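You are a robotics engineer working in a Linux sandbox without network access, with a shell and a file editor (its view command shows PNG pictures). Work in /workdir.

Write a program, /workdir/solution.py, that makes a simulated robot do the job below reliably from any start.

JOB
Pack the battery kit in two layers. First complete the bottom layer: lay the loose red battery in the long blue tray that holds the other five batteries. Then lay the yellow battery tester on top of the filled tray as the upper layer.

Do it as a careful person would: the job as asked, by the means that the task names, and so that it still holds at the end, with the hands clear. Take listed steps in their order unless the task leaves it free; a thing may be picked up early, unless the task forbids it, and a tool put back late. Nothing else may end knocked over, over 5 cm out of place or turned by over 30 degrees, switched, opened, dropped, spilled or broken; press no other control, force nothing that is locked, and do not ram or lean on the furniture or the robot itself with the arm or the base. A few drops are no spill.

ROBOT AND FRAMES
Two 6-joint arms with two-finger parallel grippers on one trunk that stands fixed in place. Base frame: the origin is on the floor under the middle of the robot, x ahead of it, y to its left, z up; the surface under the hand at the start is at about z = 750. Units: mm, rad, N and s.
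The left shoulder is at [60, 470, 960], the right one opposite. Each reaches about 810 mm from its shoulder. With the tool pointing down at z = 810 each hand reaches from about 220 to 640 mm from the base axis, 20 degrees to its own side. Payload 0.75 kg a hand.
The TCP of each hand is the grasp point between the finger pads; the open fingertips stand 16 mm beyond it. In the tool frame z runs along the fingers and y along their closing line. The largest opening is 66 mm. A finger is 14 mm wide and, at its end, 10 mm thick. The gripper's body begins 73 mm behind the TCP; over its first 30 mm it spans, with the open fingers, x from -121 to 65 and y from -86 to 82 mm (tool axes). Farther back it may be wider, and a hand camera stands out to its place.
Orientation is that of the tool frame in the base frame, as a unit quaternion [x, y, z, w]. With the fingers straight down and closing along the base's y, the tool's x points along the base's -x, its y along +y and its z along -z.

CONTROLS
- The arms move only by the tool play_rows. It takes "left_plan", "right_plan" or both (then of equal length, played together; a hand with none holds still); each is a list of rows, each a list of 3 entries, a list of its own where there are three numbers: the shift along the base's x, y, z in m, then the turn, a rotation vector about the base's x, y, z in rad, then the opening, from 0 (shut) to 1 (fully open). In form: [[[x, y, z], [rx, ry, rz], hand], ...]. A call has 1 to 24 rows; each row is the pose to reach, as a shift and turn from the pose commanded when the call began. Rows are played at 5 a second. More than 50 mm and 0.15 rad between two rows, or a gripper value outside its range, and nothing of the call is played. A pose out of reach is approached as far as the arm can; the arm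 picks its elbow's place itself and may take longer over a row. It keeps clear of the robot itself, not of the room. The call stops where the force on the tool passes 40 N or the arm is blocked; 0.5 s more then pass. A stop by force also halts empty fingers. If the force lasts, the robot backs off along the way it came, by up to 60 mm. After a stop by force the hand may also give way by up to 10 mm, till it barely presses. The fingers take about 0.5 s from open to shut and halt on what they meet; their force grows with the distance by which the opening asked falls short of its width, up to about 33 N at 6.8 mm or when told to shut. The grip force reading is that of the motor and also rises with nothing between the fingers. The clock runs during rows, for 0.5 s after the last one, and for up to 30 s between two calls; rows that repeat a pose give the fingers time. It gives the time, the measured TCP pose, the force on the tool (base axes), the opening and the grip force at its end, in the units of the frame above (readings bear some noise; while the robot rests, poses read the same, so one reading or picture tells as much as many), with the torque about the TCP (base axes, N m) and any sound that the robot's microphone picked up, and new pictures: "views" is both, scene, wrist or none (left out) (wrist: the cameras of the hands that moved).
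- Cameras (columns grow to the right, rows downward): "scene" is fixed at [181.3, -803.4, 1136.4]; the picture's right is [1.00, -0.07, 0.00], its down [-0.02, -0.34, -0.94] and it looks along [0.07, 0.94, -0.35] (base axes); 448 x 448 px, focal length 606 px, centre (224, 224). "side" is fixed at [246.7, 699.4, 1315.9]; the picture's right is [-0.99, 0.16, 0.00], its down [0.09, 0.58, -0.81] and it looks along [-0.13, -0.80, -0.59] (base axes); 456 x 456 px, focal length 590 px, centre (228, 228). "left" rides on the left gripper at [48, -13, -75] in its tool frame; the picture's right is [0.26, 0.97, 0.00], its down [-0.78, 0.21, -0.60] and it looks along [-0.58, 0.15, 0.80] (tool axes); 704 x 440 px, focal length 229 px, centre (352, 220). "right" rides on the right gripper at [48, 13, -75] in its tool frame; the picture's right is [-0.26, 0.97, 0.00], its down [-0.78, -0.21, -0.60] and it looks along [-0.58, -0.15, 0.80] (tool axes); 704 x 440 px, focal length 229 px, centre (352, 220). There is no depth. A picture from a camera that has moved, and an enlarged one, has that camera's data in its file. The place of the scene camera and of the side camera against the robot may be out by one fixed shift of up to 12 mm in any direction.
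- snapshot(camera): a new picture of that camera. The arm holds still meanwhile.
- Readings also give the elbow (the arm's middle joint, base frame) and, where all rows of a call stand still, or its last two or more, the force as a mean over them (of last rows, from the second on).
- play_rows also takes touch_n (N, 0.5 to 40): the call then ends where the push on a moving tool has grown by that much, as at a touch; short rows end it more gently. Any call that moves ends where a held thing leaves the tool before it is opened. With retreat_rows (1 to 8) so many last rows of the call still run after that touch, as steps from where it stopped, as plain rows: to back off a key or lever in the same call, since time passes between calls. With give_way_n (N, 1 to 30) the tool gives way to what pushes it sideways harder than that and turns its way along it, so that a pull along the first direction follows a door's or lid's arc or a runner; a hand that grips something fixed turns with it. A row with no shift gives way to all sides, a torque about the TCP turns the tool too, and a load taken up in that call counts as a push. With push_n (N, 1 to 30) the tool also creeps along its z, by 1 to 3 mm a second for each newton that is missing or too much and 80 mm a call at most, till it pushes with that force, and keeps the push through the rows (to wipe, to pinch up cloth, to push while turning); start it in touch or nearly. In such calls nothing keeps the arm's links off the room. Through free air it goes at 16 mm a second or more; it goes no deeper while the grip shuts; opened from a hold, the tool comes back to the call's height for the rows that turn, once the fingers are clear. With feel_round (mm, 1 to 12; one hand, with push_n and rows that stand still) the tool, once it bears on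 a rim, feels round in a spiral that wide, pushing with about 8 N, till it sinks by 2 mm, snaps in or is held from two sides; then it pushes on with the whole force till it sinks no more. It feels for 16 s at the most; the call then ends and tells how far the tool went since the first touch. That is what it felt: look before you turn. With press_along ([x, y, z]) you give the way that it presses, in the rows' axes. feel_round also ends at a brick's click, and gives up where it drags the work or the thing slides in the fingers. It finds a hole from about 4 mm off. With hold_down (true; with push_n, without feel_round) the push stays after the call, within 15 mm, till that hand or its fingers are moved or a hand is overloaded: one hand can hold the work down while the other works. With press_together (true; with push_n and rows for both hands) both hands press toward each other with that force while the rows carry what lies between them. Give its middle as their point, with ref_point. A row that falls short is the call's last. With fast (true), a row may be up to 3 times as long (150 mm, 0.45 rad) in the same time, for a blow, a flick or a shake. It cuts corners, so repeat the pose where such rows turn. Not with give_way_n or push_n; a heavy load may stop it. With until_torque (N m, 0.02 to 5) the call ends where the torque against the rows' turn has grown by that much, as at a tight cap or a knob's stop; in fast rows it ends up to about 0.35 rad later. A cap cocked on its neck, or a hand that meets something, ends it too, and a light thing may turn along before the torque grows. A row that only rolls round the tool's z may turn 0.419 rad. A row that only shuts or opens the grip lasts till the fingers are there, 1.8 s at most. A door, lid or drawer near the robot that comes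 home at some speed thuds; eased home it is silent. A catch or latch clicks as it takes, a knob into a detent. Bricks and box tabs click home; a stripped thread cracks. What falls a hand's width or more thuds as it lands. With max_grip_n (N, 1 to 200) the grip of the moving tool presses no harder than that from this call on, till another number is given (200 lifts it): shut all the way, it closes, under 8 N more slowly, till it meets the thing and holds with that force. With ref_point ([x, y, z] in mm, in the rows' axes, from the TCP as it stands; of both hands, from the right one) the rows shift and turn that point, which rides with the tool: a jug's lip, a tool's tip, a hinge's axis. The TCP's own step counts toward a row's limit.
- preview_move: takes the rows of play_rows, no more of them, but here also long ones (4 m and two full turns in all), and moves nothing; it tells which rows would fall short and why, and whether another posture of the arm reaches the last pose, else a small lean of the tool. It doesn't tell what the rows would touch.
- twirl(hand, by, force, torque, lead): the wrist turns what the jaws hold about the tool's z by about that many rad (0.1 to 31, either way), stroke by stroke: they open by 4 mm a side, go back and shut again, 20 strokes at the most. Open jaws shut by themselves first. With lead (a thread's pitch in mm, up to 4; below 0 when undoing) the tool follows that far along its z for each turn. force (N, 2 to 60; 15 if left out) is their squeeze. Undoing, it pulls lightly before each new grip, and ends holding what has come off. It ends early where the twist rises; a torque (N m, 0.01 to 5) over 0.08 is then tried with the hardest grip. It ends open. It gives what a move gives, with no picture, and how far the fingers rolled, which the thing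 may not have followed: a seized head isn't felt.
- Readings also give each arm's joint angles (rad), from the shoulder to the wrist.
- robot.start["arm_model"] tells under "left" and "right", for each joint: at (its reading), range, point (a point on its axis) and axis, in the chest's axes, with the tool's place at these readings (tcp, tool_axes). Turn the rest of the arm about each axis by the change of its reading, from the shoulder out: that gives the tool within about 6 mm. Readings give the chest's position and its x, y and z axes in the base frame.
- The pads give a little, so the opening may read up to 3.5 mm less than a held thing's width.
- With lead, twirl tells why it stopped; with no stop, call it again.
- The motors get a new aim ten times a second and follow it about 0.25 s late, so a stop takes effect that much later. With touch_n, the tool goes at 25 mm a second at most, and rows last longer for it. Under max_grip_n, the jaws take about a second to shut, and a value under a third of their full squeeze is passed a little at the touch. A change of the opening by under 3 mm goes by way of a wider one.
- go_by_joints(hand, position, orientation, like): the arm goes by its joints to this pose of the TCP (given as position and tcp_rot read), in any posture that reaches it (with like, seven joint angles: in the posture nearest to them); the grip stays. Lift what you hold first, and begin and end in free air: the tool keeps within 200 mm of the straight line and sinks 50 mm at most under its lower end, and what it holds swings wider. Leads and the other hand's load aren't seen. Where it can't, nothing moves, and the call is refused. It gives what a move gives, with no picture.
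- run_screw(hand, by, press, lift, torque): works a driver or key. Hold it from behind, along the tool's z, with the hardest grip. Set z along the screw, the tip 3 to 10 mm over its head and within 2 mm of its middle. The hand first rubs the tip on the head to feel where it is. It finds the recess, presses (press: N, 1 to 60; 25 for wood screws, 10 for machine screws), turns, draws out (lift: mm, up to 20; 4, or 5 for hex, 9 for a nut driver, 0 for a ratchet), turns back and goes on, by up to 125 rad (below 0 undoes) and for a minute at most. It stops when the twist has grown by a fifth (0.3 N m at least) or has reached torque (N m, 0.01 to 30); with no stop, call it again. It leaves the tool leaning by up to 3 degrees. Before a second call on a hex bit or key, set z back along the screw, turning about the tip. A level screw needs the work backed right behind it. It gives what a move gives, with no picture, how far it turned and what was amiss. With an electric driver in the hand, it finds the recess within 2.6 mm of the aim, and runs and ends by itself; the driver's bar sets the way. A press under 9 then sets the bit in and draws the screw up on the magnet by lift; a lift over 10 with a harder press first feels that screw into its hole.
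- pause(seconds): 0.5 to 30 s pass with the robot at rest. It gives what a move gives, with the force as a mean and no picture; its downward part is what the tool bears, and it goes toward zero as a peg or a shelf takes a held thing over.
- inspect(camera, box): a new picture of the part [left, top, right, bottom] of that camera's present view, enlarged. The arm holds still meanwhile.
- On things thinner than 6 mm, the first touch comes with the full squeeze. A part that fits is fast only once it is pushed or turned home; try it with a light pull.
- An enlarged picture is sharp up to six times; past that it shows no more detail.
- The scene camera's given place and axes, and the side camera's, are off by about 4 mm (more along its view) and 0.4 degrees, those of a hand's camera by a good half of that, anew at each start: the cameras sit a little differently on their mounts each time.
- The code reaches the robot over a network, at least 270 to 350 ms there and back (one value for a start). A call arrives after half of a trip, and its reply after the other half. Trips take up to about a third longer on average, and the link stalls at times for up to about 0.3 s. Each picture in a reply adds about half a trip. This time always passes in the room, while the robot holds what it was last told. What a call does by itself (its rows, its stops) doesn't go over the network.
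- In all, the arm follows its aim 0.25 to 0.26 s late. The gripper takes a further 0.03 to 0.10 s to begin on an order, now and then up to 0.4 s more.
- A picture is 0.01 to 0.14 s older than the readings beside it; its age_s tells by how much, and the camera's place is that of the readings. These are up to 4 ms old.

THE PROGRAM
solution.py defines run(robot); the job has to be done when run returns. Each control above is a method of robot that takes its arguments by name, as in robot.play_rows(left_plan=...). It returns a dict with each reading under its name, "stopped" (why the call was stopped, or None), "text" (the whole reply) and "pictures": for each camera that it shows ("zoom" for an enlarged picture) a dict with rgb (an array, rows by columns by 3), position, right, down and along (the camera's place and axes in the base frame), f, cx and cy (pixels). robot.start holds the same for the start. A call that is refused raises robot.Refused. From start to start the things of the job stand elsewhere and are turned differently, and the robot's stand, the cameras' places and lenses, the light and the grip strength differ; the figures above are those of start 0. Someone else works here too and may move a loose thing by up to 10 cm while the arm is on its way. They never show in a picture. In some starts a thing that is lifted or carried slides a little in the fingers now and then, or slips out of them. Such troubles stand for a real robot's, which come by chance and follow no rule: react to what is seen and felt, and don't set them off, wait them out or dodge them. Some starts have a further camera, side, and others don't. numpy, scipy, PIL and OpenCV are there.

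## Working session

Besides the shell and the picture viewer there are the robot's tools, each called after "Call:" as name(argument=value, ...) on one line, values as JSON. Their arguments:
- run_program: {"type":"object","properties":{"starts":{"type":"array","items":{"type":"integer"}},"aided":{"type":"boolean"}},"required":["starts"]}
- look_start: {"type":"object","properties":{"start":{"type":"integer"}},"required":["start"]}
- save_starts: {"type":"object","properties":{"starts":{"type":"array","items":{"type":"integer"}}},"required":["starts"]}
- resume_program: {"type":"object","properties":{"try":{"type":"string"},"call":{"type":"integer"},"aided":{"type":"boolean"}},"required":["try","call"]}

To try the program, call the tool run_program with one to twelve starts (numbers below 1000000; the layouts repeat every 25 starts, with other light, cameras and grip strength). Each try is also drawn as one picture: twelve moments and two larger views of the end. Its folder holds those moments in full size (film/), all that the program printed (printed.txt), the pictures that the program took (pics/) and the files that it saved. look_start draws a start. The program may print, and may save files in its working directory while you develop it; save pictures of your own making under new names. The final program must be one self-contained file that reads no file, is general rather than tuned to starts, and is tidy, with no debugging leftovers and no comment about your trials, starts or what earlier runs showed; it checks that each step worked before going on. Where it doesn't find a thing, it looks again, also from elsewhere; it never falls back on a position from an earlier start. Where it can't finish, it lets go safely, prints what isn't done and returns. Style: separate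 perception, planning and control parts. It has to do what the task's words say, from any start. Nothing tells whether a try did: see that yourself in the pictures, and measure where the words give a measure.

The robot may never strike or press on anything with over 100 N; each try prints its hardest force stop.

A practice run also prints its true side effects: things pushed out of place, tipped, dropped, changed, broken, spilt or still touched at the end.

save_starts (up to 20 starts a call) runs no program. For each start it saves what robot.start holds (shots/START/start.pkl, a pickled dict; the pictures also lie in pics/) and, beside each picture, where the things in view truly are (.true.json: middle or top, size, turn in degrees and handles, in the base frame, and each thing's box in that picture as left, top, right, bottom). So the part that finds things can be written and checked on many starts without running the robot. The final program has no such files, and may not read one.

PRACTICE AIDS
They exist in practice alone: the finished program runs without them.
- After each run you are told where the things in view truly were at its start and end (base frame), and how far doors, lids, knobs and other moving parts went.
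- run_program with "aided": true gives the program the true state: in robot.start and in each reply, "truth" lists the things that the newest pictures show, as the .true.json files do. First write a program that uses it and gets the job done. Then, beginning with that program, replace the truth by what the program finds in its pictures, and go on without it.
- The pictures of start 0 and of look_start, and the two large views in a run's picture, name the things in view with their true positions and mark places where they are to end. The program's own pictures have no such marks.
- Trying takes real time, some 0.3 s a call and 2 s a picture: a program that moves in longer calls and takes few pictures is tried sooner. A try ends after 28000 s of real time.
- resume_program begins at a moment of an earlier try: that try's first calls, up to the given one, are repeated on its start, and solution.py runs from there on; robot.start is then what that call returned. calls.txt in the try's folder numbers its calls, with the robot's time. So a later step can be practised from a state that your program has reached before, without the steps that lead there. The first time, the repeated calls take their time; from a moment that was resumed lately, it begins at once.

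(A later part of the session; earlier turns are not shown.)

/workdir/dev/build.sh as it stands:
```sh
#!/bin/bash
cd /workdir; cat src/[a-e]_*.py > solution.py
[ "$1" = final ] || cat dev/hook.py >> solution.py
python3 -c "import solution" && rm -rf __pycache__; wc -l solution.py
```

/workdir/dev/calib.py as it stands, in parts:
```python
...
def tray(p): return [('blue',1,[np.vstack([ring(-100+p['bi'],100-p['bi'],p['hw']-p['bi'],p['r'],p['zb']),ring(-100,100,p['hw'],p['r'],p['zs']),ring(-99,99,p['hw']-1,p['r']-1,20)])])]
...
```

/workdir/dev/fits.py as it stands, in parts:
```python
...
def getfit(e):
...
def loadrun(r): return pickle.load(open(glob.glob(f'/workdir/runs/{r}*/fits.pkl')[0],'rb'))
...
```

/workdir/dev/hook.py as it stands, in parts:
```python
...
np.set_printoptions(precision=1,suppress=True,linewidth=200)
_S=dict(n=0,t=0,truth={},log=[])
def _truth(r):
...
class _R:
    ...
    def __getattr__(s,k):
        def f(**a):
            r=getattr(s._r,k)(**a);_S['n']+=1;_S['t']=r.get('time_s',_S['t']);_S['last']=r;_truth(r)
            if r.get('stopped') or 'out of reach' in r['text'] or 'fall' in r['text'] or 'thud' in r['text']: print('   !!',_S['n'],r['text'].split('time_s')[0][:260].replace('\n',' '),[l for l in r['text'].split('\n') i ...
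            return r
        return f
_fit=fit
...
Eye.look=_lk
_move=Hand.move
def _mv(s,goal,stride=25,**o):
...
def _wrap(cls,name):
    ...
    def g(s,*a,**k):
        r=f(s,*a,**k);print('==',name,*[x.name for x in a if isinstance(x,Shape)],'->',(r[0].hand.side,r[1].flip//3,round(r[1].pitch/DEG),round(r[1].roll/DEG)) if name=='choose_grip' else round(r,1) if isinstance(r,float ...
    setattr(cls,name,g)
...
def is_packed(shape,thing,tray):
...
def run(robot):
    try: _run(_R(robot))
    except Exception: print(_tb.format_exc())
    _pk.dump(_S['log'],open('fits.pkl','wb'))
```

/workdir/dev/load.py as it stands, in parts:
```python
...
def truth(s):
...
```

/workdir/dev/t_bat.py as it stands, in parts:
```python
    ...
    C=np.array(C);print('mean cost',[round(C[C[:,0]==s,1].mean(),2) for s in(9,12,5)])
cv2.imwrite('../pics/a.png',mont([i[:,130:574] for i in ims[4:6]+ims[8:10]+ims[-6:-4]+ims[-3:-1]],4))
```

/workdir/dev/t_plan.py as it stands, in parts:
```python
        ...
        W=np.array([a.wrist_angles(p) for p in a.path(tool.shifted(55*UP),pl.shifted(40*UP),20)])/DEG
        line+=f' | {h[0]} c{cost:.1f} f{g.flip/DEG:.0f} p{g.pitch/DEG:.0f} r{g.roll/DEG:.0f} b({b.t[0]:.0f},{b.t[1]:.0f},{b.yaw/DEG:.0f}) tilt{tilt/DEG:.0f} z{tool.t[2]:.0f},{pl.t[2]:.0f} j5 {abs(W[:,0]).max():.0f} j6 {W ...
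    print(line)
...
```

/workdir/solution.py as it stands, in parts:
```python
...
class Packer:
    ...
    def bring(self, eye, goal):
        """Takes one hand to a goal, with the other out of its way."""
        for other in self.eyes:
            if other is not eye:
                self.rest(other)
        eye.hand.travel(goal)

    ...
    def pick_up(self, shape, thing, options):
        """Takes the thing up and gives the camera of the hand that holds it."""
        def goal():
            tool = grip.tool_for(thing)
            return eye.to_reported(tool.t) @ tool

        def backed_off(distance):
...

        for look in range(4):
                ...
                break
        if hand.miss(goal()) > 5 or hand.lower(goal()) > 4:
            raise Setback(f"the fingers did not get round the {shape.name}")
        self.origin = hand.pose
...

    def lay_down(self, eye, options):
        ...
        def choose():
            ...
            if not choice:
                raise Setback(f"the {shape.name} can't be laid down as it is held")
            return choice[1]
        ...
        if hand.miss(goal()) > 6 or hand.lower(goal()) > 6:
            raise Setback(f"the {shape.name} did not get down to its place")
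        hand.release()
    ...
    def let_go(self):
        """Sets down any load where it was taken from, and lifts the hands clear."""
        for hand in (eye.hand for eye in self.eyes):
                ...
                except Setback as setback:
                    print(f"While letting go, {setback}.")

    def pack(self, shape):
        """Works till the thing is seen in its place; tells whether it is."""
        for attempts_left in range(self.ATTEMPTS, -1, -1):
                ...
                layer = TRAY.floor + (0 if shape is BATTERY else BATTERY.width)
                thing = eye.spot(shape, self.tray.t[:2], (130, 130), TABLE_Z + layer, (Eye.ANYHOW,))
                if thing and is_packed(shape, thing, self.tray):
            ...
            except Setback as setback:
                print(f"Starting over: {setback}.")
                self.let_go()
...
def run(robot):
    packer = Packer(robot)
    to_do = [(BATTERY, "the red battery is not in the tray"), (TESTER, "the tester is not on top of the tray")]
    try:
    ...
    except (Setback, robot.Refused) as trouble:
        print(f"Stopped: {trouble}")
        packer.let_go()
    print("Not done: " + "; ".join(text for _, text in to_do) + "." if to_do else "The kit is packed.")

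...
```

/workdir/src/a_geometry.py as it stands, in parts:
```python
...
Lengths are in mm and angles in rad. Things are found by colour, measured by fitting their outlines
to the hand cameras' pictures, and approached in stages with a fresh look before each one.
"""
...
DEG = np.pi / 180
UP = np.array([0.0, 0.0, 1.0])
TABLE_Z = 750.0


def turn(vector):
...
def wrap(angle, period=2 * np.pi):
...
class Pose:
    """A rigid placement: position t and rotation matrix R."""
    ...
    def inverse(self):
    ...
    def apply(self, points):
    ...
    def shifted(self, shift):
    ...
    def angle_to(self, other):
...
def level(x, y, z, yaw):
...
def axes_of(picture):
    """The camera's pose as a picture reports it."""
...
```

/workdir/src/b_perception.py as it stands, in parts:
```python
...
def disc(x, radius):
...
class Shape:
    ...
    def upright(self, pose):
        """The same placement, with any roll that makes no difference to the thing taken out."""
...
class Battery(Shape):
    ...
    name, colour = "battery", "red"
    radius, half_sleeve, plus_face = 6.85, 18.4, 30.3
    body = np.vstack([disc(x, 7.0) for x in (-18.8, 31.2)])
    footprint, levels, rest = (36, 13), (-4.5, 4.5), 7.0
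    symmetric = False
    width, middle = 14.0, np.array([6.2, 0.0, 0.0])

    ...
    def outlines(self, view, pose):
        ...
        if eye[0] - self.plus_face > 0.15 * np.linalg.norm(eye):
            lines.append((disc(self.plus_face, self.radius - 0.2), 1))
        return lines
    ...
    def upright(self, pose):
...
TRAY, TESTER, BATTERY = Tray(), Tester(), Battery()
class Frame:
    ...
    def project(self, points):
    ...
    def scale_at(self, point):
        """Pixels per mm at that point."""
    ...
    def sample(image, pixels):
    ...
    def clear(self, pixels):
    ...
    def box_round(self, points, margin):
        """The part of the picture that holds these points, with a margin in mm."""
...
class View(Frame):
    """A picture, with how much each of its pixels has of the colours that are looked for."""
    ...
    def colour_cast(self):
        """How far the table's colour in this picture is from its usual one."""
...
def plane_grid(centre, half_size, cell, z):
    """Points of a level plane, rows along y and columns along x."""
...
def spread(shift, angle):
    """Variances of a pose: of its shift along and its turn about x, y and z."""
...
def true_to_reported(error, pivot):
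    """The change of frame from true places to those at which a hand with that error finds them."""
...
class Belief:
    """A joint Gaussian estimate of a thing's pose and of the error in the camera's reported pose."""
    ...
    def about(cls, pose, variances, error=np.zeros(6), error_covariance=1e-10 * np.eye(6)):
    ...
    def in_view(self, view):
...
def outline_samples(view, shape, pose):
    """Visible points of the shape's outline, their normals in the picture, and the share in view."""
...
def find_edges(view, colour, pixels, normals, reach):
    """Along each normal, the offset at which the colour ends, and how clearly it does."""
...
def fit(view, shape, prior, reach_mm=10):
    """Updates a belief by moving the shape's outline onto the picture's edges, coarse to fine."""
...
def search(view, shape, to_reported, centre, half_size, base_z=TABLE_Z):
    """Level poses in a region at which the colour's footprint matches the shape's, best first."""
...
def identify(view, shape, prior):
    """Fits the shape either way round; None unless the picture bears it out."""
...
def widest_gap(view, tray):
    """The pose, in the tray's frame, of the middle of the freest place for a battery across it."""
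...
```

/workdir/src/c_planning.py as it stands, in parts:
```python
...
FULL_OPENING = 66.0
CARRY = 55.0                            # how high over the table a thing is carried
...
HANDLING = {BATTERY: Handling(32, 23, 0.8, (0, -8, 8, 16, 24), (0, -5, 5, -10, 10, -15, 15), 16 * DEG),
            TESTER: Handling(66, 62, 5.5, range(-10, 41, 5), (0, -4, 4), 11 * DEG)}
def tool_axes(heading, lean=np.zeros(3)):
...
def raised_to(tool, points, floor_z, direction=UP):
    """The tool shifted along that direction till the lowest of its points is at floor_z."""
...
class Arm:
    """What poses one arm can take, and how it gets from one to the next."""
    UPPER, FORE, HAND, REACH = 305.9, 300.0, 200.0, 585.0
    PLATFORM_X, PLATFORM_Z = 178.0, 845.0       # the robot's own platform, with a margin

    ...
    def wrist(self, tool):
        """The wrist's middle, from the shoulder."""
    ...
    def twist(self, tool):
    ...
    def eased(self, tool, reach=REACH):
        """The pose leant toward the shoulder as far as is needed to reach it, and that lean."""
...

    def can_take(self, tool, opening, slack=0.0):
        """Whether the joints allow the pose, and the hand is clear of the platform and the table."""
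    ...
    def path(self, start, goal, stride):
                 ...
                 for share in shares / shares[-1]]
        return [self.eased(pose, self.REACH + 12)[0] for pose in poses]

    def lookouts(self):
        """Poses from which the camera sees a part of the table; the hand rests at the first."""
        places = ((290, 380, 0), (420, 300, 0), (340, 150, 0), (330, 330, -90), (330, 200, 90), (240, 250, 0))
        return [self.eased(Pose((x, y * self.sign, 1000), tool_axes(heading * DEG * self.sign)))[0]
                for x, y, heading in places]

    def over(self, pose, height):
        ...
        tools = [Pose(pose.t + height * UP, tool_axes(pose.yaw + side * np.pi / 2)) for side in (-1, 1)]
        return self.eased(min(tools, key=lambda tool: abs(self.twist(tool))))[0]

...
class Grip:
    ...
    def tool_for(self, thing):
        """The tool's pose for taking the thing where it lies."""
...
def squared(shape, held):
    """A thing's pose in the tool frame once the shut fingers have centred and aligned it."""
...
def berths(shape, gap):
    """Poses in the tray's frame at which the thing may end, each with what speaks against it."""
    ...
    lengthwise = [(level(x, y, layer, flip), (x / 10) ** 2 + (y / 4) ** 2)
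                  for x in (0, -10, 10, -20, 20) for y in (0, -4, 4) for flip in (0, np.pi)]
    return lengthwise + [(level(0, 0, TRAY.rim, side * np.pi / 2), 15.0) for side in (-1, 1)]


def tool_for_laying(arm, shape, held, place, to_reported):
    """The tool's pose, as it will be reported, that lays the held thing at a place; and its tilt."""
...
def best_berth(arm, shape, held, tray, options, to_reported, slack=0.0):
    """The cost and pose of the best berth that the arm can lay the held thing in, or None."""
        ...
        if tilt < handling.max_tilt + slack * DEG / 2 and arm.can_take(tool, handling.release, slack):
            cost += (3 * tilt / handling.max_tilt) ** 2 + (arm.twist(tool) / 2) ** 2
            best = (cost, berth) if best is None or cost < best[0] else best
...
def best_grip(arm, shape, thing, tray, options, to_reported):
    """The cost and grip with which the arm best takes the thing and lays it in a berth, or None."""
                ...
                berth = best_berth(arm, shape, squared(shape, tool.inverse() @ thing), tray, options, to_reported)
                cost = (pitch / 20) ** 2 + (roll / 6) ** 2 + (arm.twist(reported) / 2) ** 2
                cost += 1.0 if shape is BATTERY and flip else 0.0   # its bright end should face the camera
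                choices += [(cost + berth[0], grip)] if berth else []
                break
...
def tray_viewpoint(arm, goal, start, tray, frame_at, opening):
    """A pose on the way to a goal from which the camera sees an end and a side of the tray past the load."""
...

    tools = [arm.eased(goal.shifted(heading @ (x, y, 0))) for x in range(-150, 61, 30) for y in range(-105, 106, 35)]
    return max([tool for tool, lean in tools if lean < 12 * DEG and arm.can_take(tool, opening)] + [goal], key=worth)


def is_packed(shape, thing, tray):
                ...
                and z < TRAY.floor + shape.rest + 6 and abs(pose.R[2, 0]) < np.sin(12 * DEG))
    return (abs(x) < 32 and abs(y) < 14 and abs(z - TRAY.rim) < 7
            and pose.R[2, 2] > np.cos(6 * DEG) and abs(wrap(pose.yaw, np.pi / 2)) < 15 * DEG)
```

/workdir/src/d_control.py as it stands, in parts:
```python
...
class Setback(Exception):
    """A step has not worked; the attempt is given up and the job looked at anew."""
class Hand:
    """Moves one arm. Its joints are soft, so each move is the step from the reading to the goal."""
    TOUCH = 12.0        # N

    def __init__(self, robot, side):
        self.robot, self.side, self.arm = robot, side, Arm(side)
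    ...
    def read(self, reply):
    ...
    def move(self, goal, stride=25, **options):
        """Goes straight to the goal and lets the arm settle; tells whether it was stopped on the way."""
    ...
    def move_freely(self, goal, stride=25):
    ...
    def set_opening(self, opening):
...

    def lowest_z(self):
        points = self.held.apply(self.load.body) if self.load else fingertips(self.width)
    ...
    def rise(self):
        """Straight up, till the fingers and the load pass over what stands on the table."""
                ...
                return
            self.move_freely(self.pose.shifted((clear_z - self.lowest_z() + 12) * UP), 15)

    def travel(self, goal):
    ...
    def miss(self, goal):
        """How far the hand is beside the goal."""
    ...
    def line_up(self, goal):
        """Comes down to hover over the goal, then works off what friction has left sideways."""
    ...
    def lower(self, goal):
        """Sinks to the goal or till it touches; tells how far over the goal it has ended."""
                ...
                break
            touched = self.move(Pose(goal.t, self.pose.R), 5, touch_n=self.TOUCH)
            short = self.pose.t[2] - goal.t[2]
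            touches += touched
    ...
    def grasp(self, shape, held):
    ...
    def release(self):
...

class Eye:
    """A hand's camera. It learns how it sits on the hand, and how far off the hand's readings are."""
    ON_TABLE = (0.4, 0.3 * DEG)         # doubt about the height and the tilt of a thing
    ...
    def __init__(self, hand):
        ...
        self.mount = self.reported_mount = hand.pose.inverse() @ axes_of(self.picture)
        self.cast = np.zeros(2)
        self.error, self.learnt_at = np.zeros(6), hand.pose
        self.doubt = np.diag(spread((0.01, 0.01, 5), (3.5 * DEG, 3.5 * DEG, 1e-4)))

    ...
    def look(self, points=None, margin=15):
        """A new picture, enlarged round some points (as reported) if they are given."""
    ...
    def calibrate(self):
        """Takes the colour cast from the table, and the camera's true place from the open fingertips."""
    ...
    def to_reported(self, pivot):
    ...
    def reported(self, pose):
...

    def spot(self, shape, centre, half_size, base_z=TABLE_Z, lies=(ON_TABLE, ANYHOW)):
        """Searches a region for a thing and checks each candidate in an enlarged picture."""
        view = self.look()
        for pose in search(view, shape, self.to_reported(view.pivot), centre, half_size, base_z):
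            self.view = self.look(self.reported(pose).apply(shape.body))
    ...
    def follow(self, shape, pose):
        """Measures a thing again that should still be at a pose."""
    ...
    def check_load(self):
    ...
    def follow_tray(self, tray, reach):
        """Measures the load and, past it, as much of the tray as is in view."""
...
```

```bash
cd /workdir/dev; cat > t_bat3.py <<'E'
from fits import *
L=loadrun('006')
v,sh,p,b=getfit(L[33]);_,_,_,tb=getfit(L[31])
T=true_to_reported(tb.error,v.pivot);cam=T.inverse()@v.pose
pose=level(334,-46,760.8,-60*DEG);print('eye',pose.inverse().apply(cam.t))
# rectify on the plane through the axis
g=plane_grid((0,0),(40,14),.05,0);px=v.project(T.apply(pose.apply(g)));im=v.sample(v.rgb,px)[...,::-1].clip(0,255).astype(np.uint8).copy();im=cv2.convertScaleAbs(im,alpha=1.6)
for x in range(-40,41,5): cv2.line(im,((x+40)*20,0),((x+40)*20,20),(0,255,0),1);cv2.putText(im,str(x),((x+40)*20,34),0,.5,(0,255,0),1)
for y in range(-14,15,2): cv2.line(im,(0,(y+14)*20),(20,(y+14)*20),(0,255,0),1)
cv2.imwrite('../pics/a.png',im)
for r,hs,pf in((6.85,18.4,30.3),(7,18.85,30.5),(7.1,19.0,30.8),(7.1,19.3,31.1),(7.2,19.3,31.1)):
    BATTERY.radius,BATTERY.half_sleeve,BATTERY.plus_face=r,hs,pf;out=f'{r} {hs} {pf}'
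    for k in(33,17,19,20,21):
        v,sh,p,b=getfit(L[k]);
        if k==33: p=Belief.about(level(*b.pose.t,b.pose.yaw),spread((5,5,10),(.01,.01,.2)),tb.error)
        f=fit(v,BATTERY,p,4);P,n,_=outline_samples(v,BATTERY,f.in_view(v));px=v.project(f.in_view(v).apply(P));o,c=find_edges(v,'red',px,n,4);s=v.scale_at(f.in_view(v).t)
        side=(abs(P[:,0])<hs-1);face=P[:,0]>hs+2;end=~side&~face
        out+=f' | z{f.pose.t[2]:.1f} dz{f.error[2]:.1f} s{f.support:.2f} '+' '.join(f'{np.median(o[m])/s:.2f}' if m.any() else '-' for m in(side,end,face))
    print(out)
E
python3 t_bat3.py
```

```text
eye [ 46.39 -51.27 201.05]
6.85 18.4 30.3 | z762.5 dz-3.4 s0.94 0.18 -0.05 - | z757.0 dz2.2 s0.73 -0.07 0.03 0.39 | z757.0 dz0.8 s0.76 -0.02 0.04 0.41 | z757.0 dz0.5 s0.97 -0.05 0.01 - | z756.9 dz0.9 s0.73 -0.01 0.02 0.44
7 18.85 30.5 | z757.7 dz-3.4 s0.94 0.19 -0.06 - | z756.9 dz8.0 s0.83 -0.08 0.02 0.10 | z757.0 dz5.4 s0.87 -0.01 -0.01 -0.01 | z756.7 dz2.8 s0.97 -0.06 -0.03 - | z756.6 dz2.4 s0.81 -0.05 -0.03 0.06
7.1 19.0 30.8 | z755.9 dz-3.4 s0.95 0.10 -0.06 - | z756.9 dz11.3 s0.83 -0.11 0.03 0.11 | z756.9 dz7.5 s0.87 -0.04 0.01 -0.00 | z756.6 dz4.1 s0.97 -0.04 -0.04 - | z756.4 dz3.3 s0.82 -0.07 -0.02 0.09
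7.1 19.3 31.1 | z753.3 dz-3.4 s0.94 0.20 -0.09 - | z756.9 dz9.8 s0.82 -0.09 -0.00 0.14 | z756.9 dz7.5 s0.86 -0.01 -0.02 -0.03 | z756.4 dz5.0 s0.95 -0.05 -0.09 - | z756.3 dz3.5 s0.81 -0.05 -0.08 0.08
7.2 19.3 31.1 | z752.7 dz-3.4 s0.95 0.10 -0.06 - | z756.9 dz11.6 s0.83 -0.17 -0.00 0.08 | z756.9 dz9.8 s0.86 -0.04 -0.05 -0.09 | z756.4 dz6.0 s0.97 -0.06 -0.06 - | z756.2 dz3.9 s0.82 -0.13 -0.08 0.05
```

View /workdir/pics/a.png

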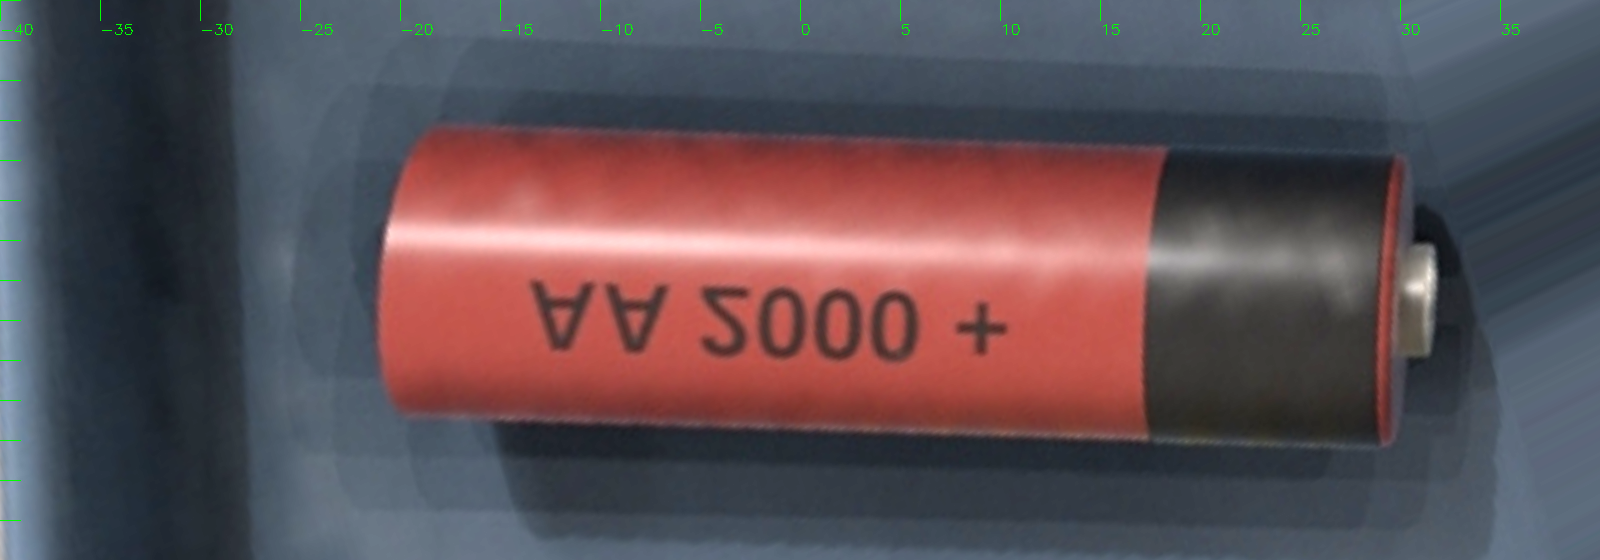

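```bash
cd /workdir; python3 - <<'E'
import re
def sub(f,a,b):
    s=open(f).read();assert s.count(a)==1,(f,a,s.count(a));open(f,'w').write(s.replace(a,b))
P,C,D='src/b_perception.py','src/c_planning.py','src/d_control.py'
sub(P,"radius, half_sleeve, plus_face = 6.85, 18.4, 30.3","radius, half_sleeve, plus_face = 7.0, 18.55, 30.1")
sub(P,"body = np.vstack([disc(x, 7.0) for x in (-18.8, 31.2)])","body = np.vstack([disc(x, 7.0) for x in (-19, 31)])")
sub(P,"width, middle = 14.0, np.array([6.2, 0.0, 0.0])","width, middle = 14.0, np.array([6.0, 0.0, 0.0])")
sub(P,"disc(self.plus_face, self.radius - 0.2)","disc(self.plus_face, self.radius)")

sub(C,"""    UPPER, FORE, HAND, REACH = 305.9, 300.0, 200.0, 585.0
""","""    UPPER, FORE, HAND = 305.9, 300.0, 200.0
    EASY, REACH = 545.0, 578.0                  # from shoulder to wrist; farther out, friction reads as a push
""")
sub(C,"""    def can_take(self""","""    def effort(self, tool):
        \"\"\"What speaks against a pose: a stretched arm and a twisted wrist.\"\"\"
        stretch = max(np.linalg.norm(self.wrist(tool)) - self.EASY, 0)
        return (stretch / 25) ** 2 + (self.twist(tool) / 2) ** 2

    def can_take(self""")
sub(C,"self.eased(pose, self.REACH + 12)[0]","self.eased(pose, self.REACH + 3)[0]")
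sub(C,"""        places = ((290, 380, 0), (420, 300, 0), (340, 150, 0), (330, 330, -90), (330, 200, 90), (240, 250, 0))
        return [self.eased(Pose((x, y * self.sign, 1000), tool_axes(heading * DEG * self.sign)))[0]
""","""        places = ((290, 380, 0), (330, 330, -90), (400, 280, 0), (340, 150, 0), (330, 200, 90), (240, 250, 0))
        return [self.eased(Pose((x, y * self.sign, 1000), tool_axes(heading * DEG * self.sign)), self.EASY)[0]
""")
sub(C,"key=lambda tool: abs(self.twist(tool))))[0]","key=self.effort), self.EASY)[0]")
sub(C,"cost += (3 * tilt / handling.max_tilt) ** 2 + (arm.twist(tool) / 2) ** 2","cost += (3 * tilt / handling.max_tilt) ** 2 + arm.effort(tool)")
sub(C,"cost = (pitch / 20) ** 2 + (roll / 6) ** 2 + (arm.twist(reported) / 2) ** 2","cost = (pitch / 20) ** 2 + (roll / 6) ** 2 + arm.effort(reported)")
sub(C,"""                cost += 1.0 if shape is BATTERY and flip else 0.0   # its bright end should face the camera
""","")
E
cd dev; sed -i 's/ z{tool.t\[2\]:.0f},{pl.t\[2\]:.0f}/ R{np.linalg.norm(a.wrist(tool)):.0f},{np.linalg.norm(a.wrist(pl)):.0f}/' t_plan.py; python3 t_plan.py | head -20
python3 - <<'E'
from fits import *
L=loadrun('006')
for k in(16,17,18,19,20,21,22,24,26,29,32,33):
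    v,sh,p,b=getfit(L[k]);b=fit(v,sh,p,L[k]['reach']);print(k,f'{b.support:.2f} {b.visible:.2f}',b.pose.t,round(b.pose.yaw/DEG),np.degrees(b.pose.R[2,0]).round(1),b.error[2].round(1))
for s in range(20):
    T=truth(s);print(s,*[f'{k} {T[k].t[:2].round(0)} {T[k].yaw/DEG:.0f}' for k in('tray','tester','battery')])
E
```

```text
 0 | r c0.4 f180 p0 r0 b(40,6,-75) tilt0 R345,515 j5 0 j6 45 j7 -12>-75 0.2s | l c3.0 f0 p0 r0 b(0,0,180) tilt3 R302,578 j5 1 j6 43 j7 39>89 0.3s
 1 | r c0.7 f0 p0 r0 b(44,-6,105) tilt0 R282,523 j5 0 j6 40 j7 -47>-87 0.1s | l c4.9 f180 p15 r0 b(0,0,0) tilt4 R466,578 j5 18 j6 45 j7 -92>87 0.9s
 2 | r c8.1 f0 p-8 r0 b(40,6,-75) tilt12 R331,578 j5 15 j6 52 j7 -0>105 0.1s | l c0.8 f180 p0 r0 b(0,0,180) tilt0 R416,508 j5 0 j6 53 j7 -69>-80 0.2s
 3 | r c3.1 f180 p0 r-10 b(40,6,-75) tilt0 R361,424 j5 10 j6 47 j7 -39>49 0.2s | l c4.7 f0 p25 r0 b(0,0,0) tilt0 R478,573 j5 27 j6 60 j7 154>53 0.4s
 4 | r c0.6 f180 p8 r0 b(44,-6,105) tilt0 R305,549 j5 8 j6 34 j7 16>72 0.2s | l c0.5 f0 p0 r0 b(0,0,180) tilt0 R377,525 j5 0 j6 49 j7 -63>41 0.2s
 5 | r c3.0 f180 p8 r0 b(44,-6,105) tilt3 R376,578 j5 9 j6 43 j7 59>86 0.1s | l c1.1 f0 p5 r0 b(0,0,180) tilt0 R400,556 j5 6 j6 50 j7 82>74 0.2s
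 6 | r c2.6 f180 p0 r0 b(44,-6,105) tilt0 R433,576 j5 0 j6 54 j7 -77>88 0.1s | l c8.6 f180 p10 r0 b(0,4,0) tilt8 R484,578 j5 10 j6 57 j7 68>90 0.9s
 7 | r c0.9 f180 p8 r0 b(44,-6,105) tilt0 R338,538 j5 11 j6 43 j7 -93>44 0.1s | l c6.5 f180 p35 r0 b(0,0,0) tilt3 R405,578 j5 53 j6 17 j7 -119>61 0.5s
 8 | r c0.2 f180 p0 r0 b(40,6,-75) tilt0 R329,479 j5 0 j6 44 j7 -41>23 0.1s | r c5.8 f180 p40 r0 b(0,0,0) tilt0 R575,429 j5 60 j6 15 j7 41>-105 0.5s
 9 | r c0.3 f180 p-8 r0 b(44,-6,105) tilt0 R290,540 j5 5 j6 49 j7 -10>34 0.2s | l c3.8 f180 p30 r0 b(0,0,0) tilt0 R387,566 j5 39 j6 45 j7 123>44 0.4s
10 | r c0.3 f180 p0 r0 b(44,-6,105) tilt0 R326,519 j5 0 j6 44 j7 64>16 0.1s | l c2.3 f180 p25 r0 b(0,0,0) tilt0 R259,561 j5 45 j6 27 j7 99>12 0.4s
11 | r c0.4 f0 p0 r0 b(44,-6,105) tilt0 R411,499 j5 0 j6 52 j7 60>29 0.1s | l c0.5 f0 p10 r0 b(0,0,0) tilt0 R337,547 j5 11 j6 39 j7 54>24 0.2s
12 | r c0.2 f0 p0 r0 b(44,-6,105) tilt0 R316,411 j5 0 j6 42 j7 -35>32 0.1s | l c2.0 f180 p20 r0 b(0,0,180) tilt0 R409,561 j5 26 j6 47 j7 96>25 0.4s
13 | r c0.4 f180 p0 r0 b(44,-6,105) tilt0 R502,535 j5 0 j6 63 j7 56>42 0.1s | l c3.4 f0 p30 r0 b(0,0,180) tilt0 R453,559 j5 39 j6 27 j7 -112>52 0.4s
14 | r c0.5 f180 p0 r0 b(44,-6,105) tilt0 R410,547 j5 0 j6 51 j7 -47>60 0.1s | l c1.3 f0 p5 r-4 b(0,0,180) tilt0 R298,558 j5 9 j6 45 j7 -74>45 0.2s
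15 | r c0.4 f0 p0 r0 b(44,-6,105) tilt0 R351,494 j5 0 j6 46 j7 48>59 0.1s | l c0.3 f180 p0 r0 b(0,0,180) tilt0 R480,525 j5 0 j6 61 j7 45>40 0.2s
16 | r c0.1 f0 p0 r0 b(44,-6,105) tilt0 R412,537 j5 0 j6 52 j7 -29>15 0.1s | l c1.3 f180 p15 r0 b(0,0,180) tilt0 R394,561 j5 19 j6 44 j7 76>20 0.4s
17 | r c2.3 f0 p0 r0 b(40,6,-75) tilt4 R358,578 j5 1 j6 46 j7 -34>11 0.1s | l c0.6 f0 p0 r0 b(0,0,180) tilt0 R364,499 j5 0 j6 48 j7 83>-10 0.4s
18 | r c1.5 f180 p8 r-5 b(44,-6,105) tilt0 R325,406 j5 13 j6 45 j7 -80>-68 0.2s | l c8.2 f0 p15 r0 b(0,-4,180) tilt7 R310,578 j5 22 j6 42 j7 -99>-88 0.8s
19 | r c0.5 f0 p0 r0 b(40,6,-75) tilt0 R397,522 j5 0 j6 50 j7 -34>70 0.1s | l c3.3 f180 p25 r0 b(0,0,0) tilt0 R337,568 j5 34 j6 48 j7 115>73 0.5s
16 0.95 1.00 [ 368.03 -293.96  756.94] 41 0.1 8.7
17 0.86 1.00 [ 361.45 -299.41  756.96] -139 -0.1 6.1
18 0.96 1.00 [ 366.56 -296.68  756.95] 41 -0.0 5.3
19 0.97 1.00 [ 362.32 -298.73  756.99] -138 -0.1 4.2
20 0.97 1.00 [ 364.38 -297.37  756.87] -138 -0.0 2.2
21 0.84 1.00 [ 365.85 -296.69  756.74] -139 0.0 1.7
22 0.85 0.39 [-6.7  -0.1   9.76] 0 -3.9 0.0
24 0.83 0.36 [-7.04 -0.3  10.19] 0 -3.4 0.0
26 0.83 0.36 [-6.95 -0.29 10.21] 0 -3.9 -0.0
29 0.87 0.36 [-7.06 -0.09 10.29] 0 -3.5 -0.0
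32 0.94 1.00 [333.75 -45.98 761.66] 120 -5.6 -3.4
33 0.94 1.00 [333.83 -46.19 761.83] -59 2.1 -3.4
0 tray [309. -61.] 26 tester [249. 235.] -89 battery [ 365. -296.] -140
1 tray [327. -68.] 37 tester [396. 136.] -146 battery [ 307. -343.] 74
2 tray [347.  52.] 24 tester [374. 198.] -153 battery [ 265. -258.] 49
3 tray [ 340. -103.] -104 tester [253. 118.] 153 battery [ 222. -163.] -89
4 tray [285.  -3.] 74 tester [337. 215.] 23 battery [ 328. -262.] -152
5 tray [357.  -6.] 51 tester [390. 237.] -111 battery [ 391. -247.] 167
6 tray [387. -47.] 38 tester [468. 178.] 86 battery [ 431. -245.] -69
7 tray [430. -96.] 83 tester [381. 204.] -144 battery [ 330. -262.] -60
8 tray [ 428. -123.] -88 tester [348. 166.] -136 battery [ 349. -303.] -106
9 tray [ 377. -104.] 90 tester [359. 236.] 56 battery [ 267. -301.] -126
10 tray [385. -92.] 112 tester [294. 267.] 91 battery [ 303. -248.] 158
11 tray [353. -30.] -81 tester [311. 209.] -89 battery [ 405. -252.] -30
12 tray [ 312. -106.] -85 tester [328. 139.] 57 battery [ 346. -347.] 62
13 tray [382. -87.] 86 tester [416. 183.] 42 battery [ 485. -197.] 156
14 tray [322. -37.] 75 tester [268. 266.] 21 battery [ 389. -220.] -93
15 tray [303.   6.] -102 tester [408. 140.] 91 battery [ 296. -216.] -1
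16 tray [409. -33.] -72 tester [433. 275.] 95 battery [ 422. -284.] 59
17 tray [317.  43.] 131 tester [325. 221.] -130 battery [ 385. -331.] 59
18 tray [305. -92.] -166 tester [309. 266.] 33 battery [ 222. -193.] -56
19 tray [335. -76.] 60 tester [249. 181.] 46 battery [ 397. -269.] 69
```

```bash
cd /workdir; python3 - <<'E'
def sub(f,a,b):
    s=open(f).read();assert s.count(a)==1,(f,a,s.count(a));open(f,'w').write(s.replace(a,b))
P,C,D='src/b_perception.py','src/c_planning.py','src/d_control.py'
sub(D,"""    TOUCH = 12.0        # N
""","""    TOUCH = 12.0        # N
    PLAY = 24.0         # of an upward move, friction takes up about so much before the hand follows
""")
sub(D,"(clear_z - self.lowest_z() + 12) * UP","(clear_z - self.lowest_z() + self.PLAY) * UP")
sub(D,"""            touched = self.move(Pose(goal.t, self.pose.R), 5, touch_n=self.TOUCH)
""","""            sink = np.clip(goal.t - self.pose.t, (-left / 8, -left / 8, -left), left / 8)
            touched = self.move(self.pose.shifted(sink), 5, touch_n=self.TOUCH)
""")
sub(D,'''class Eye:
    """A hand's camera.''','''class RoomCamera:
    """A fixed camera. It tells roughly where things are, so that a hand's camera can go there."""

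    def __init__(self, robot, name):
        self.robot, self.name = robot, name
        self.cast = np.zeros(2)
        self.cast = self.view_of(robot.start["pictures"][name]).colour_cast()

    def view_of(self, picture):
        return View(picture, axes_of(picture), axes_of(picture).t, self.cast)

    def sightings(self, shape):
        view = self.view_of(self.robot.snapshot(camera=self.name)["pictures"][self.name])
        for pose in search(view, shape, Pose(), *WORK_AREA):
            box = view.box_round(pose.apply(shape.body), 20)
            zoom = self.view_of(self.robot.inspect(camera=self.name, box=box)["pictures"]["zoom"])
            prior = Belief.about(pose, spread((20, 20, 0.5), (0.3 * DEG, 0.3 * DEG, 20 * DEG)),
                                 error_covariance=np.diag(spread(8, 0.4 * DEG)))
            belief = identify(zoom, shape, prior)
            if belief:
                yield shape.upright(belief.pose)


class Eye:
    """A hand's camera.''')
sub(D,"""        self.cast = np.zeros(2)
        self.error, self.learnt_at""","""        self.cast = np.zeros(2)
        self.view = None                # the picture in which it has last spotted something
        self.error, self.learnt_at""")
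sub('src/a_geometry.py',"TABLE_Z = 750.0\n","TABLE_Z = 750.0\nWORK_AREA = ((390, 0), (250, 500))      # middle and half size of the part of the table that is searched\n")
sub(C,'''    tools = [arm.eased(goal.shifted(heading @ (x, y, 0))) for x in range(-150, 61, 30) for y in range(-105, 106, 35)]
    return max([tool for tool, lean in tools if lean < 12 * DEG and arm.can_take(tool, opening)] + [goal], key=worth)
''','''    shifts = itertools.product(range(-150, 61, 30), range(-105, 106, 35), [0])
    tools = [tool for tool, lean in (arm.eased(goal.shifted(heading @ shift)) for shift in shifts)
             if lean < 12 * DEG and arm.can_take(tool, opening) and tool.t[0] < max(start.t[0], goal.t[0]) + 35]
    return max(tools + [goal], key=worth)
''')
sub(C,'''    return (abs(x) < 32 and abs(y) < 14 and abs(z - TRAY.rim) < 7
            and pose.R[2, 2] > np.cos(6 * DEG) and abs(wrap(pose.yaw, np.pi / 2)) < 15 * DEG)''','''    return (abs(x) < 22 and abs(y) < 13 and abs(z - TRAY.rim) < 7
            and pose.R[2, 2] > np.cos(6 * DEG) and abs(wrap(pose.yaw, np.pi)) < 12 * DEG)''')
sub(C,"for x in (0, -10, 10, -20, 20) for y","for x in (0, -6, 6, -12, 12) for y")
sub(C,"""    return lengthwise + [(level(0, 0, TRAY.rim, side * np.pi / 2), 15.0) for side in (-1, 1)]
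""","""    # A hand that can't reach these lays it across the rims, from where the other hand takes it on.
    return lengthwise + [(level(x, 0, TRAY.rim, side * np.pi / 2), 15.0) for x in (0, -40, 40) for side in (-1, 1)]
""")
E
cat > src/e_job.py <<'E'

# ========================================================================================= the job

class Packer:
    ATTEMPTS = 8

    def __init__(self, robot):
        self.eyes = [Eye(Hand(robot, side)) for side in ("right", "left")]
        self.room = [RoomCamera(robot, name) for name in ("scene", "side") if name in robot.start["pictures"]]
        self.tray = None
        self.origin = None              # the pose of the hand as it took up its load

    def rest(self, eye):
        eye.hand.travel(eye.hand.arm.lookouts()[0])
        eye.hand.open_wide()

    def bring(self, eye, goal):
        """Takes one hand to a goal, with the other out of its way."""
        for other in self.eyes:
            if other is not eye:
                self.rest(other)
        eye.hand.travel(goal)

    def prepare(self):
        for eye in self.eyes:
            for lookout in eye.hand.arm.lookouts():
                self.bring(eye, lookout)
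                if eye.calibrate():
                    break

    def sightings(self, shape):
        """Poses at which one camera after another sees the thing."""
        for eye in self.eyes:
            self.rest(eye)
        for camera in self.room:
            yield from camera.sightings(shape)
        for lookouts in zip(*(eye.hand.arm.lookouts() for eye in self.eyes)):
            for eye, lookout in zip(self.eyes, lookouts):
                self.bring(eye, lookout)
                pose = eye.spot(shape, *WORK_AREA)
                if pose:
                    yield pose

    def close_in(self, shape, last_seen, station):
        """Follows a thing till it is measured from its station; gives the camera there and its pose.

        station(pose) tells which camera is to look at a thing from where, or None if none can."""
        for pose in itertools.chain([last_seen], self.sightings(shape)):
            looked = None
            for _ in range(5):
                plan = pose and station(pose)
                if not plan:
                    break
                eye, tool = plan
                if eye is looked and eye.hand.miss(tool) < 30 and eye.hand.pose.angle_to(tool) < 20 * DEG:
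                    return eye, pose
                self.bring(eye, tool)
                eye.hand.open_wide()
                looked, pose = eye, eye.spot(shape, pose.t[:2], (200, 200), pose.t[2] - shape.rest)
        raise Setback(f"the {shape.name} is not seen anywhere within reach")

    def survey_tray(self):
        """Measures the tray from above; gives the camera that has done so."""
        def station(tray):
            eye = min(self.eyes, key=lambda eye: np.linalg.norm(eye.hand.arm.shoulder - tray.t))
            return eye, eye.hand.arm.over(tray, 135)

        eye, self.tray = self.close_in(TRAY, self.tray, station)
        return eye

    def choose_grip(self, shape, thing, options):
        """The camera of the hand that best takes the thing to the tray, and its grip; or None."""
        choices = [(best_grip(eye.hand.arm, shape, thing, self.tray, options, eye.to_reported), eye)
                   for eye in self.eyes]
        choices = [(choice[0], eye, choice[1]) for choice, eye in choices if choice]
        return min(choices, key=lambda choice: choice[0])[1:] if choices else None

    def pick_up(self, shape, last_seen, options):
        """Takes the thing up and gives the camera of the hand that holds it."""
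        def over(eye, grip, thing, distance):
            tool = grip.tool_for(thing)
            return eye.hand.arm.eased(eye.to_reported(tool.t) @ tool @ Pose((0, 0, -distance)))[0]

        def station(thing):
            choice = self.choose_grip(shape, thing, options)
            return choice and (choice[0], over(*choice, thing, 100))

        _, thing = self.close_in(shape, last_seen, station)
        eye, grip = self.choose_grip(shape, thing, options)
        hand = eye.hand
        hand.opening = HANDLING[shape].opening
        hand.move_freely(over(eye, grip, thing, 55), 15)
        thing = eye.follow(shape, thing)
        for _ in range(3):
            hand.line_up(over(eye, grip, thing, 0))
            thing = eye.follow(shape, thing)
            goal = over(eye, grip, thing, 0)
            if hand.miss(goal) < 3:
                break
        if hand.miss(goal) > 5 or hand.lower(goal) > 4:
            raise Setback(f"the fingers did not get round the {shape.name}")
        self.origin = hand.pose
        hand.grasp(shape, squared(shape, hand.pose.inverse() @ eye.reported(thing)))
        hand.rise()
        eye.check_load()
        return eye

    def lay_down(self, eye, options):
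        hand, shape = eye.hand, eye.hand.load

        def choose():
            choice = best_berth(hand.arm, shape, hand.held, self.tray, options, eye.to_reported, slack=8)
            if not choice:
                raise Setback(f"the {shape.name} can't be laid down as it is held")
            return choice[1]

        def goal():
            return tool_for_laying(hand.arm, shape, hand.held, self.tray @ berth, eye.to_reported)[0]

        def carried():
            tool = raised_to(goal(), hand.held.apply(shape.body), TABLE_Z + CARRY + 5)
            return hand.arm.eased(tool)[0]

        berth = choose()
        self.bring(eye, tray_viewpoint(hand.arm, carried(), hand.pose, eye.to_reported(goal().t) @ self.tray,
                                       eye.frame_at, hand.width))
        self.tray = eye.follow_tray(self.tray, 25)
        options = [option for option in options if option[0].angle_to(berth) < 1]
        berth = choose()
        hand.travel(carried())
        self.tray = eye.follow_tray(self.tray, 12)
        for _ in range(3):
            hand.line_up(goal())
            self.tray = eye.follow_tray(self.tray, 8)
            if hand.miss(goal()) < 3:
                break
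        if hand.miss(goal()) > 6 or hand.lower(goal()) > 6:
            raise Setback(f"the {shape.name} did not get down to its place")
        hand.release()
        hand.rise()

    def let_go(self):
        """Sets down any load where it was taken from, and lifts the hands clear."""
        for hand in (eye.hand for eye in self.eyes):
            for _ in range(3):
                try:
                    if hand.load:
                        hand.travel(raised_to(self.origin, hand.held.apply(hand.load.body), TABLE_Z + CARRY))
                        hand.line_up(self.origin)
                        hand.lower(self.origin)
                        hand.release()
                    hand.rise()
                    break
                except Setback as setback:
                    print(f"While letting go, {setback}.")

    def pack(self, shape):
        """Works till the thing is seen in its place; tells whether it is."""
        for attempts_left in range(self.ATTEMPTS, -1, -1):
            try:
                eye = self.survey_tray()
                options = berths(shape, widest_gap(eye.view, eye.reported(self.tray)))
                layer = TRAY.floor + (0 if shape is BATTERY else BATTERY.width)
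                thing = eye.spot(shape, self.tray.t[:2], (130, 130), TABLE_Z + layer, (Eye.ANYHOW,))
                if thing and is_packed(shape, thing, self.tray):
                    return True
                if attempts_left:
                    self.lay_down(self.pick_up(shape, thing, options), options)
            except Setback as setback:
                print(f"Starting over: {setback}.")
                self.let_go()
        return False


def run(robot):
    packer = Packer(robot)
    to_do = [(BATTERY, "the red battery is not in the tray"), (TESTER, "the tester is not on top of the tray")]
    try:
        packer.prepare()
        while to_do and packer.pack(to_do[0][0]):
            to_do.pop(0)
        for eye in packer.eyes:
            packer.rest(eye)
    except (Setback, robot.Refused) as trouble:
        print(f"Stopped: {trouble}")
        packer.let_go()
    print("Not done: " + "; ".join(text for _, text in to_do) + "." if to_do else "The kit is packed.")
E
python3 - <<'E'
def sub(f,a,b):
    s=open(f).read();assert s.count(a)==1,(f,a,s.count(a));open(f,'w').write(s.replace(a,b))
D='/workdir/src/d_control.py';P='/workdir/src/b_perception.py'
sub(D,"""    def lowest_z(self):""","""    def open_wide(self):
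        if self.opening < FULL_OPENING:
            self.set_opening(FULL_OPENING)

    def lowest_z(self):""")
sub(D,"""    def spot(self, shape, centre, half_size, base_z=TABLE_Z, lies=(ON_TABLE, ANYHOW)):
        \"\"\"Searches a region for a thing and checks each candidate in an enlarged picture.\"\"\"
        view = self.look()
""","""    def spot(self, shape, centre, half_size, base_z=TABLE_Z):
        \"\"\"Searches a region for a thing and checks each candidate in an enlarged picture.\"\"\"
        lies = [self.ON_TABLE] * (base_z < TABLE_Z + 3) + [self.ANYHOW] * (shape is not TRAY)
        view = self.look()
""")
sub('/workdir/src/e_job.py',", TABLE_Z + layer, (Eye.ANYHOW,))",", TABLE_Z + layer)")
sub(D,"[self.ON_TABLE] * (base_z < TABLE_Z + 3) + [self.ANYHOW] * (shape is not TRAY)","[self.ON_TABLE] if shape is TRAY else [self.ON_TABLE, self.ANYHOW][int(base_z > TABLE_Z + 3):]")
H='/workdir/dev/hook.py'
s=open(H).read()
s=s.replace("_S=dict(n=0","_F=[]\n_print=print\ndef print(*a):\n    t=' '.join(str(x) for x in a);_F.append(t)\n    if not t.startswith((' mv','  fit','== s','== c','== l','== g','== r')): _print(t)\n_S=dict(n=0")
s=s.replace("    _pk.dump(","    open('log.txt','w').write('\\n'.join(_F)+'\\n')\n    _pk.dump(")
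s=s.replace("if name=='choose_grip' else","if name=='choose_grip' and r else")
s=s.replace("_move=Hand.move","_vo=RoomCamera.view_of\ndef _v(s,p): _S['cast']=s.cast;return _vo(s,p)\nRoomCamera.view_of=_v\n_move=Hand.move")
s=s.replace("r['text'].split('time_s')[0][:260].replace('\\n',' '),[l for l in r['text'].split('\\n') if 'sound' in l or 'thud' in l])","r.get('stopped'),[l[:200] for l in r['text'].split('\\n') if ':' not in l[:22] or 'sound' in l or 'thud' in l or 'reach' in l])")
open(H,'w').write(s)
E
dev/build.sh
```

```text
1212 solution.py
```

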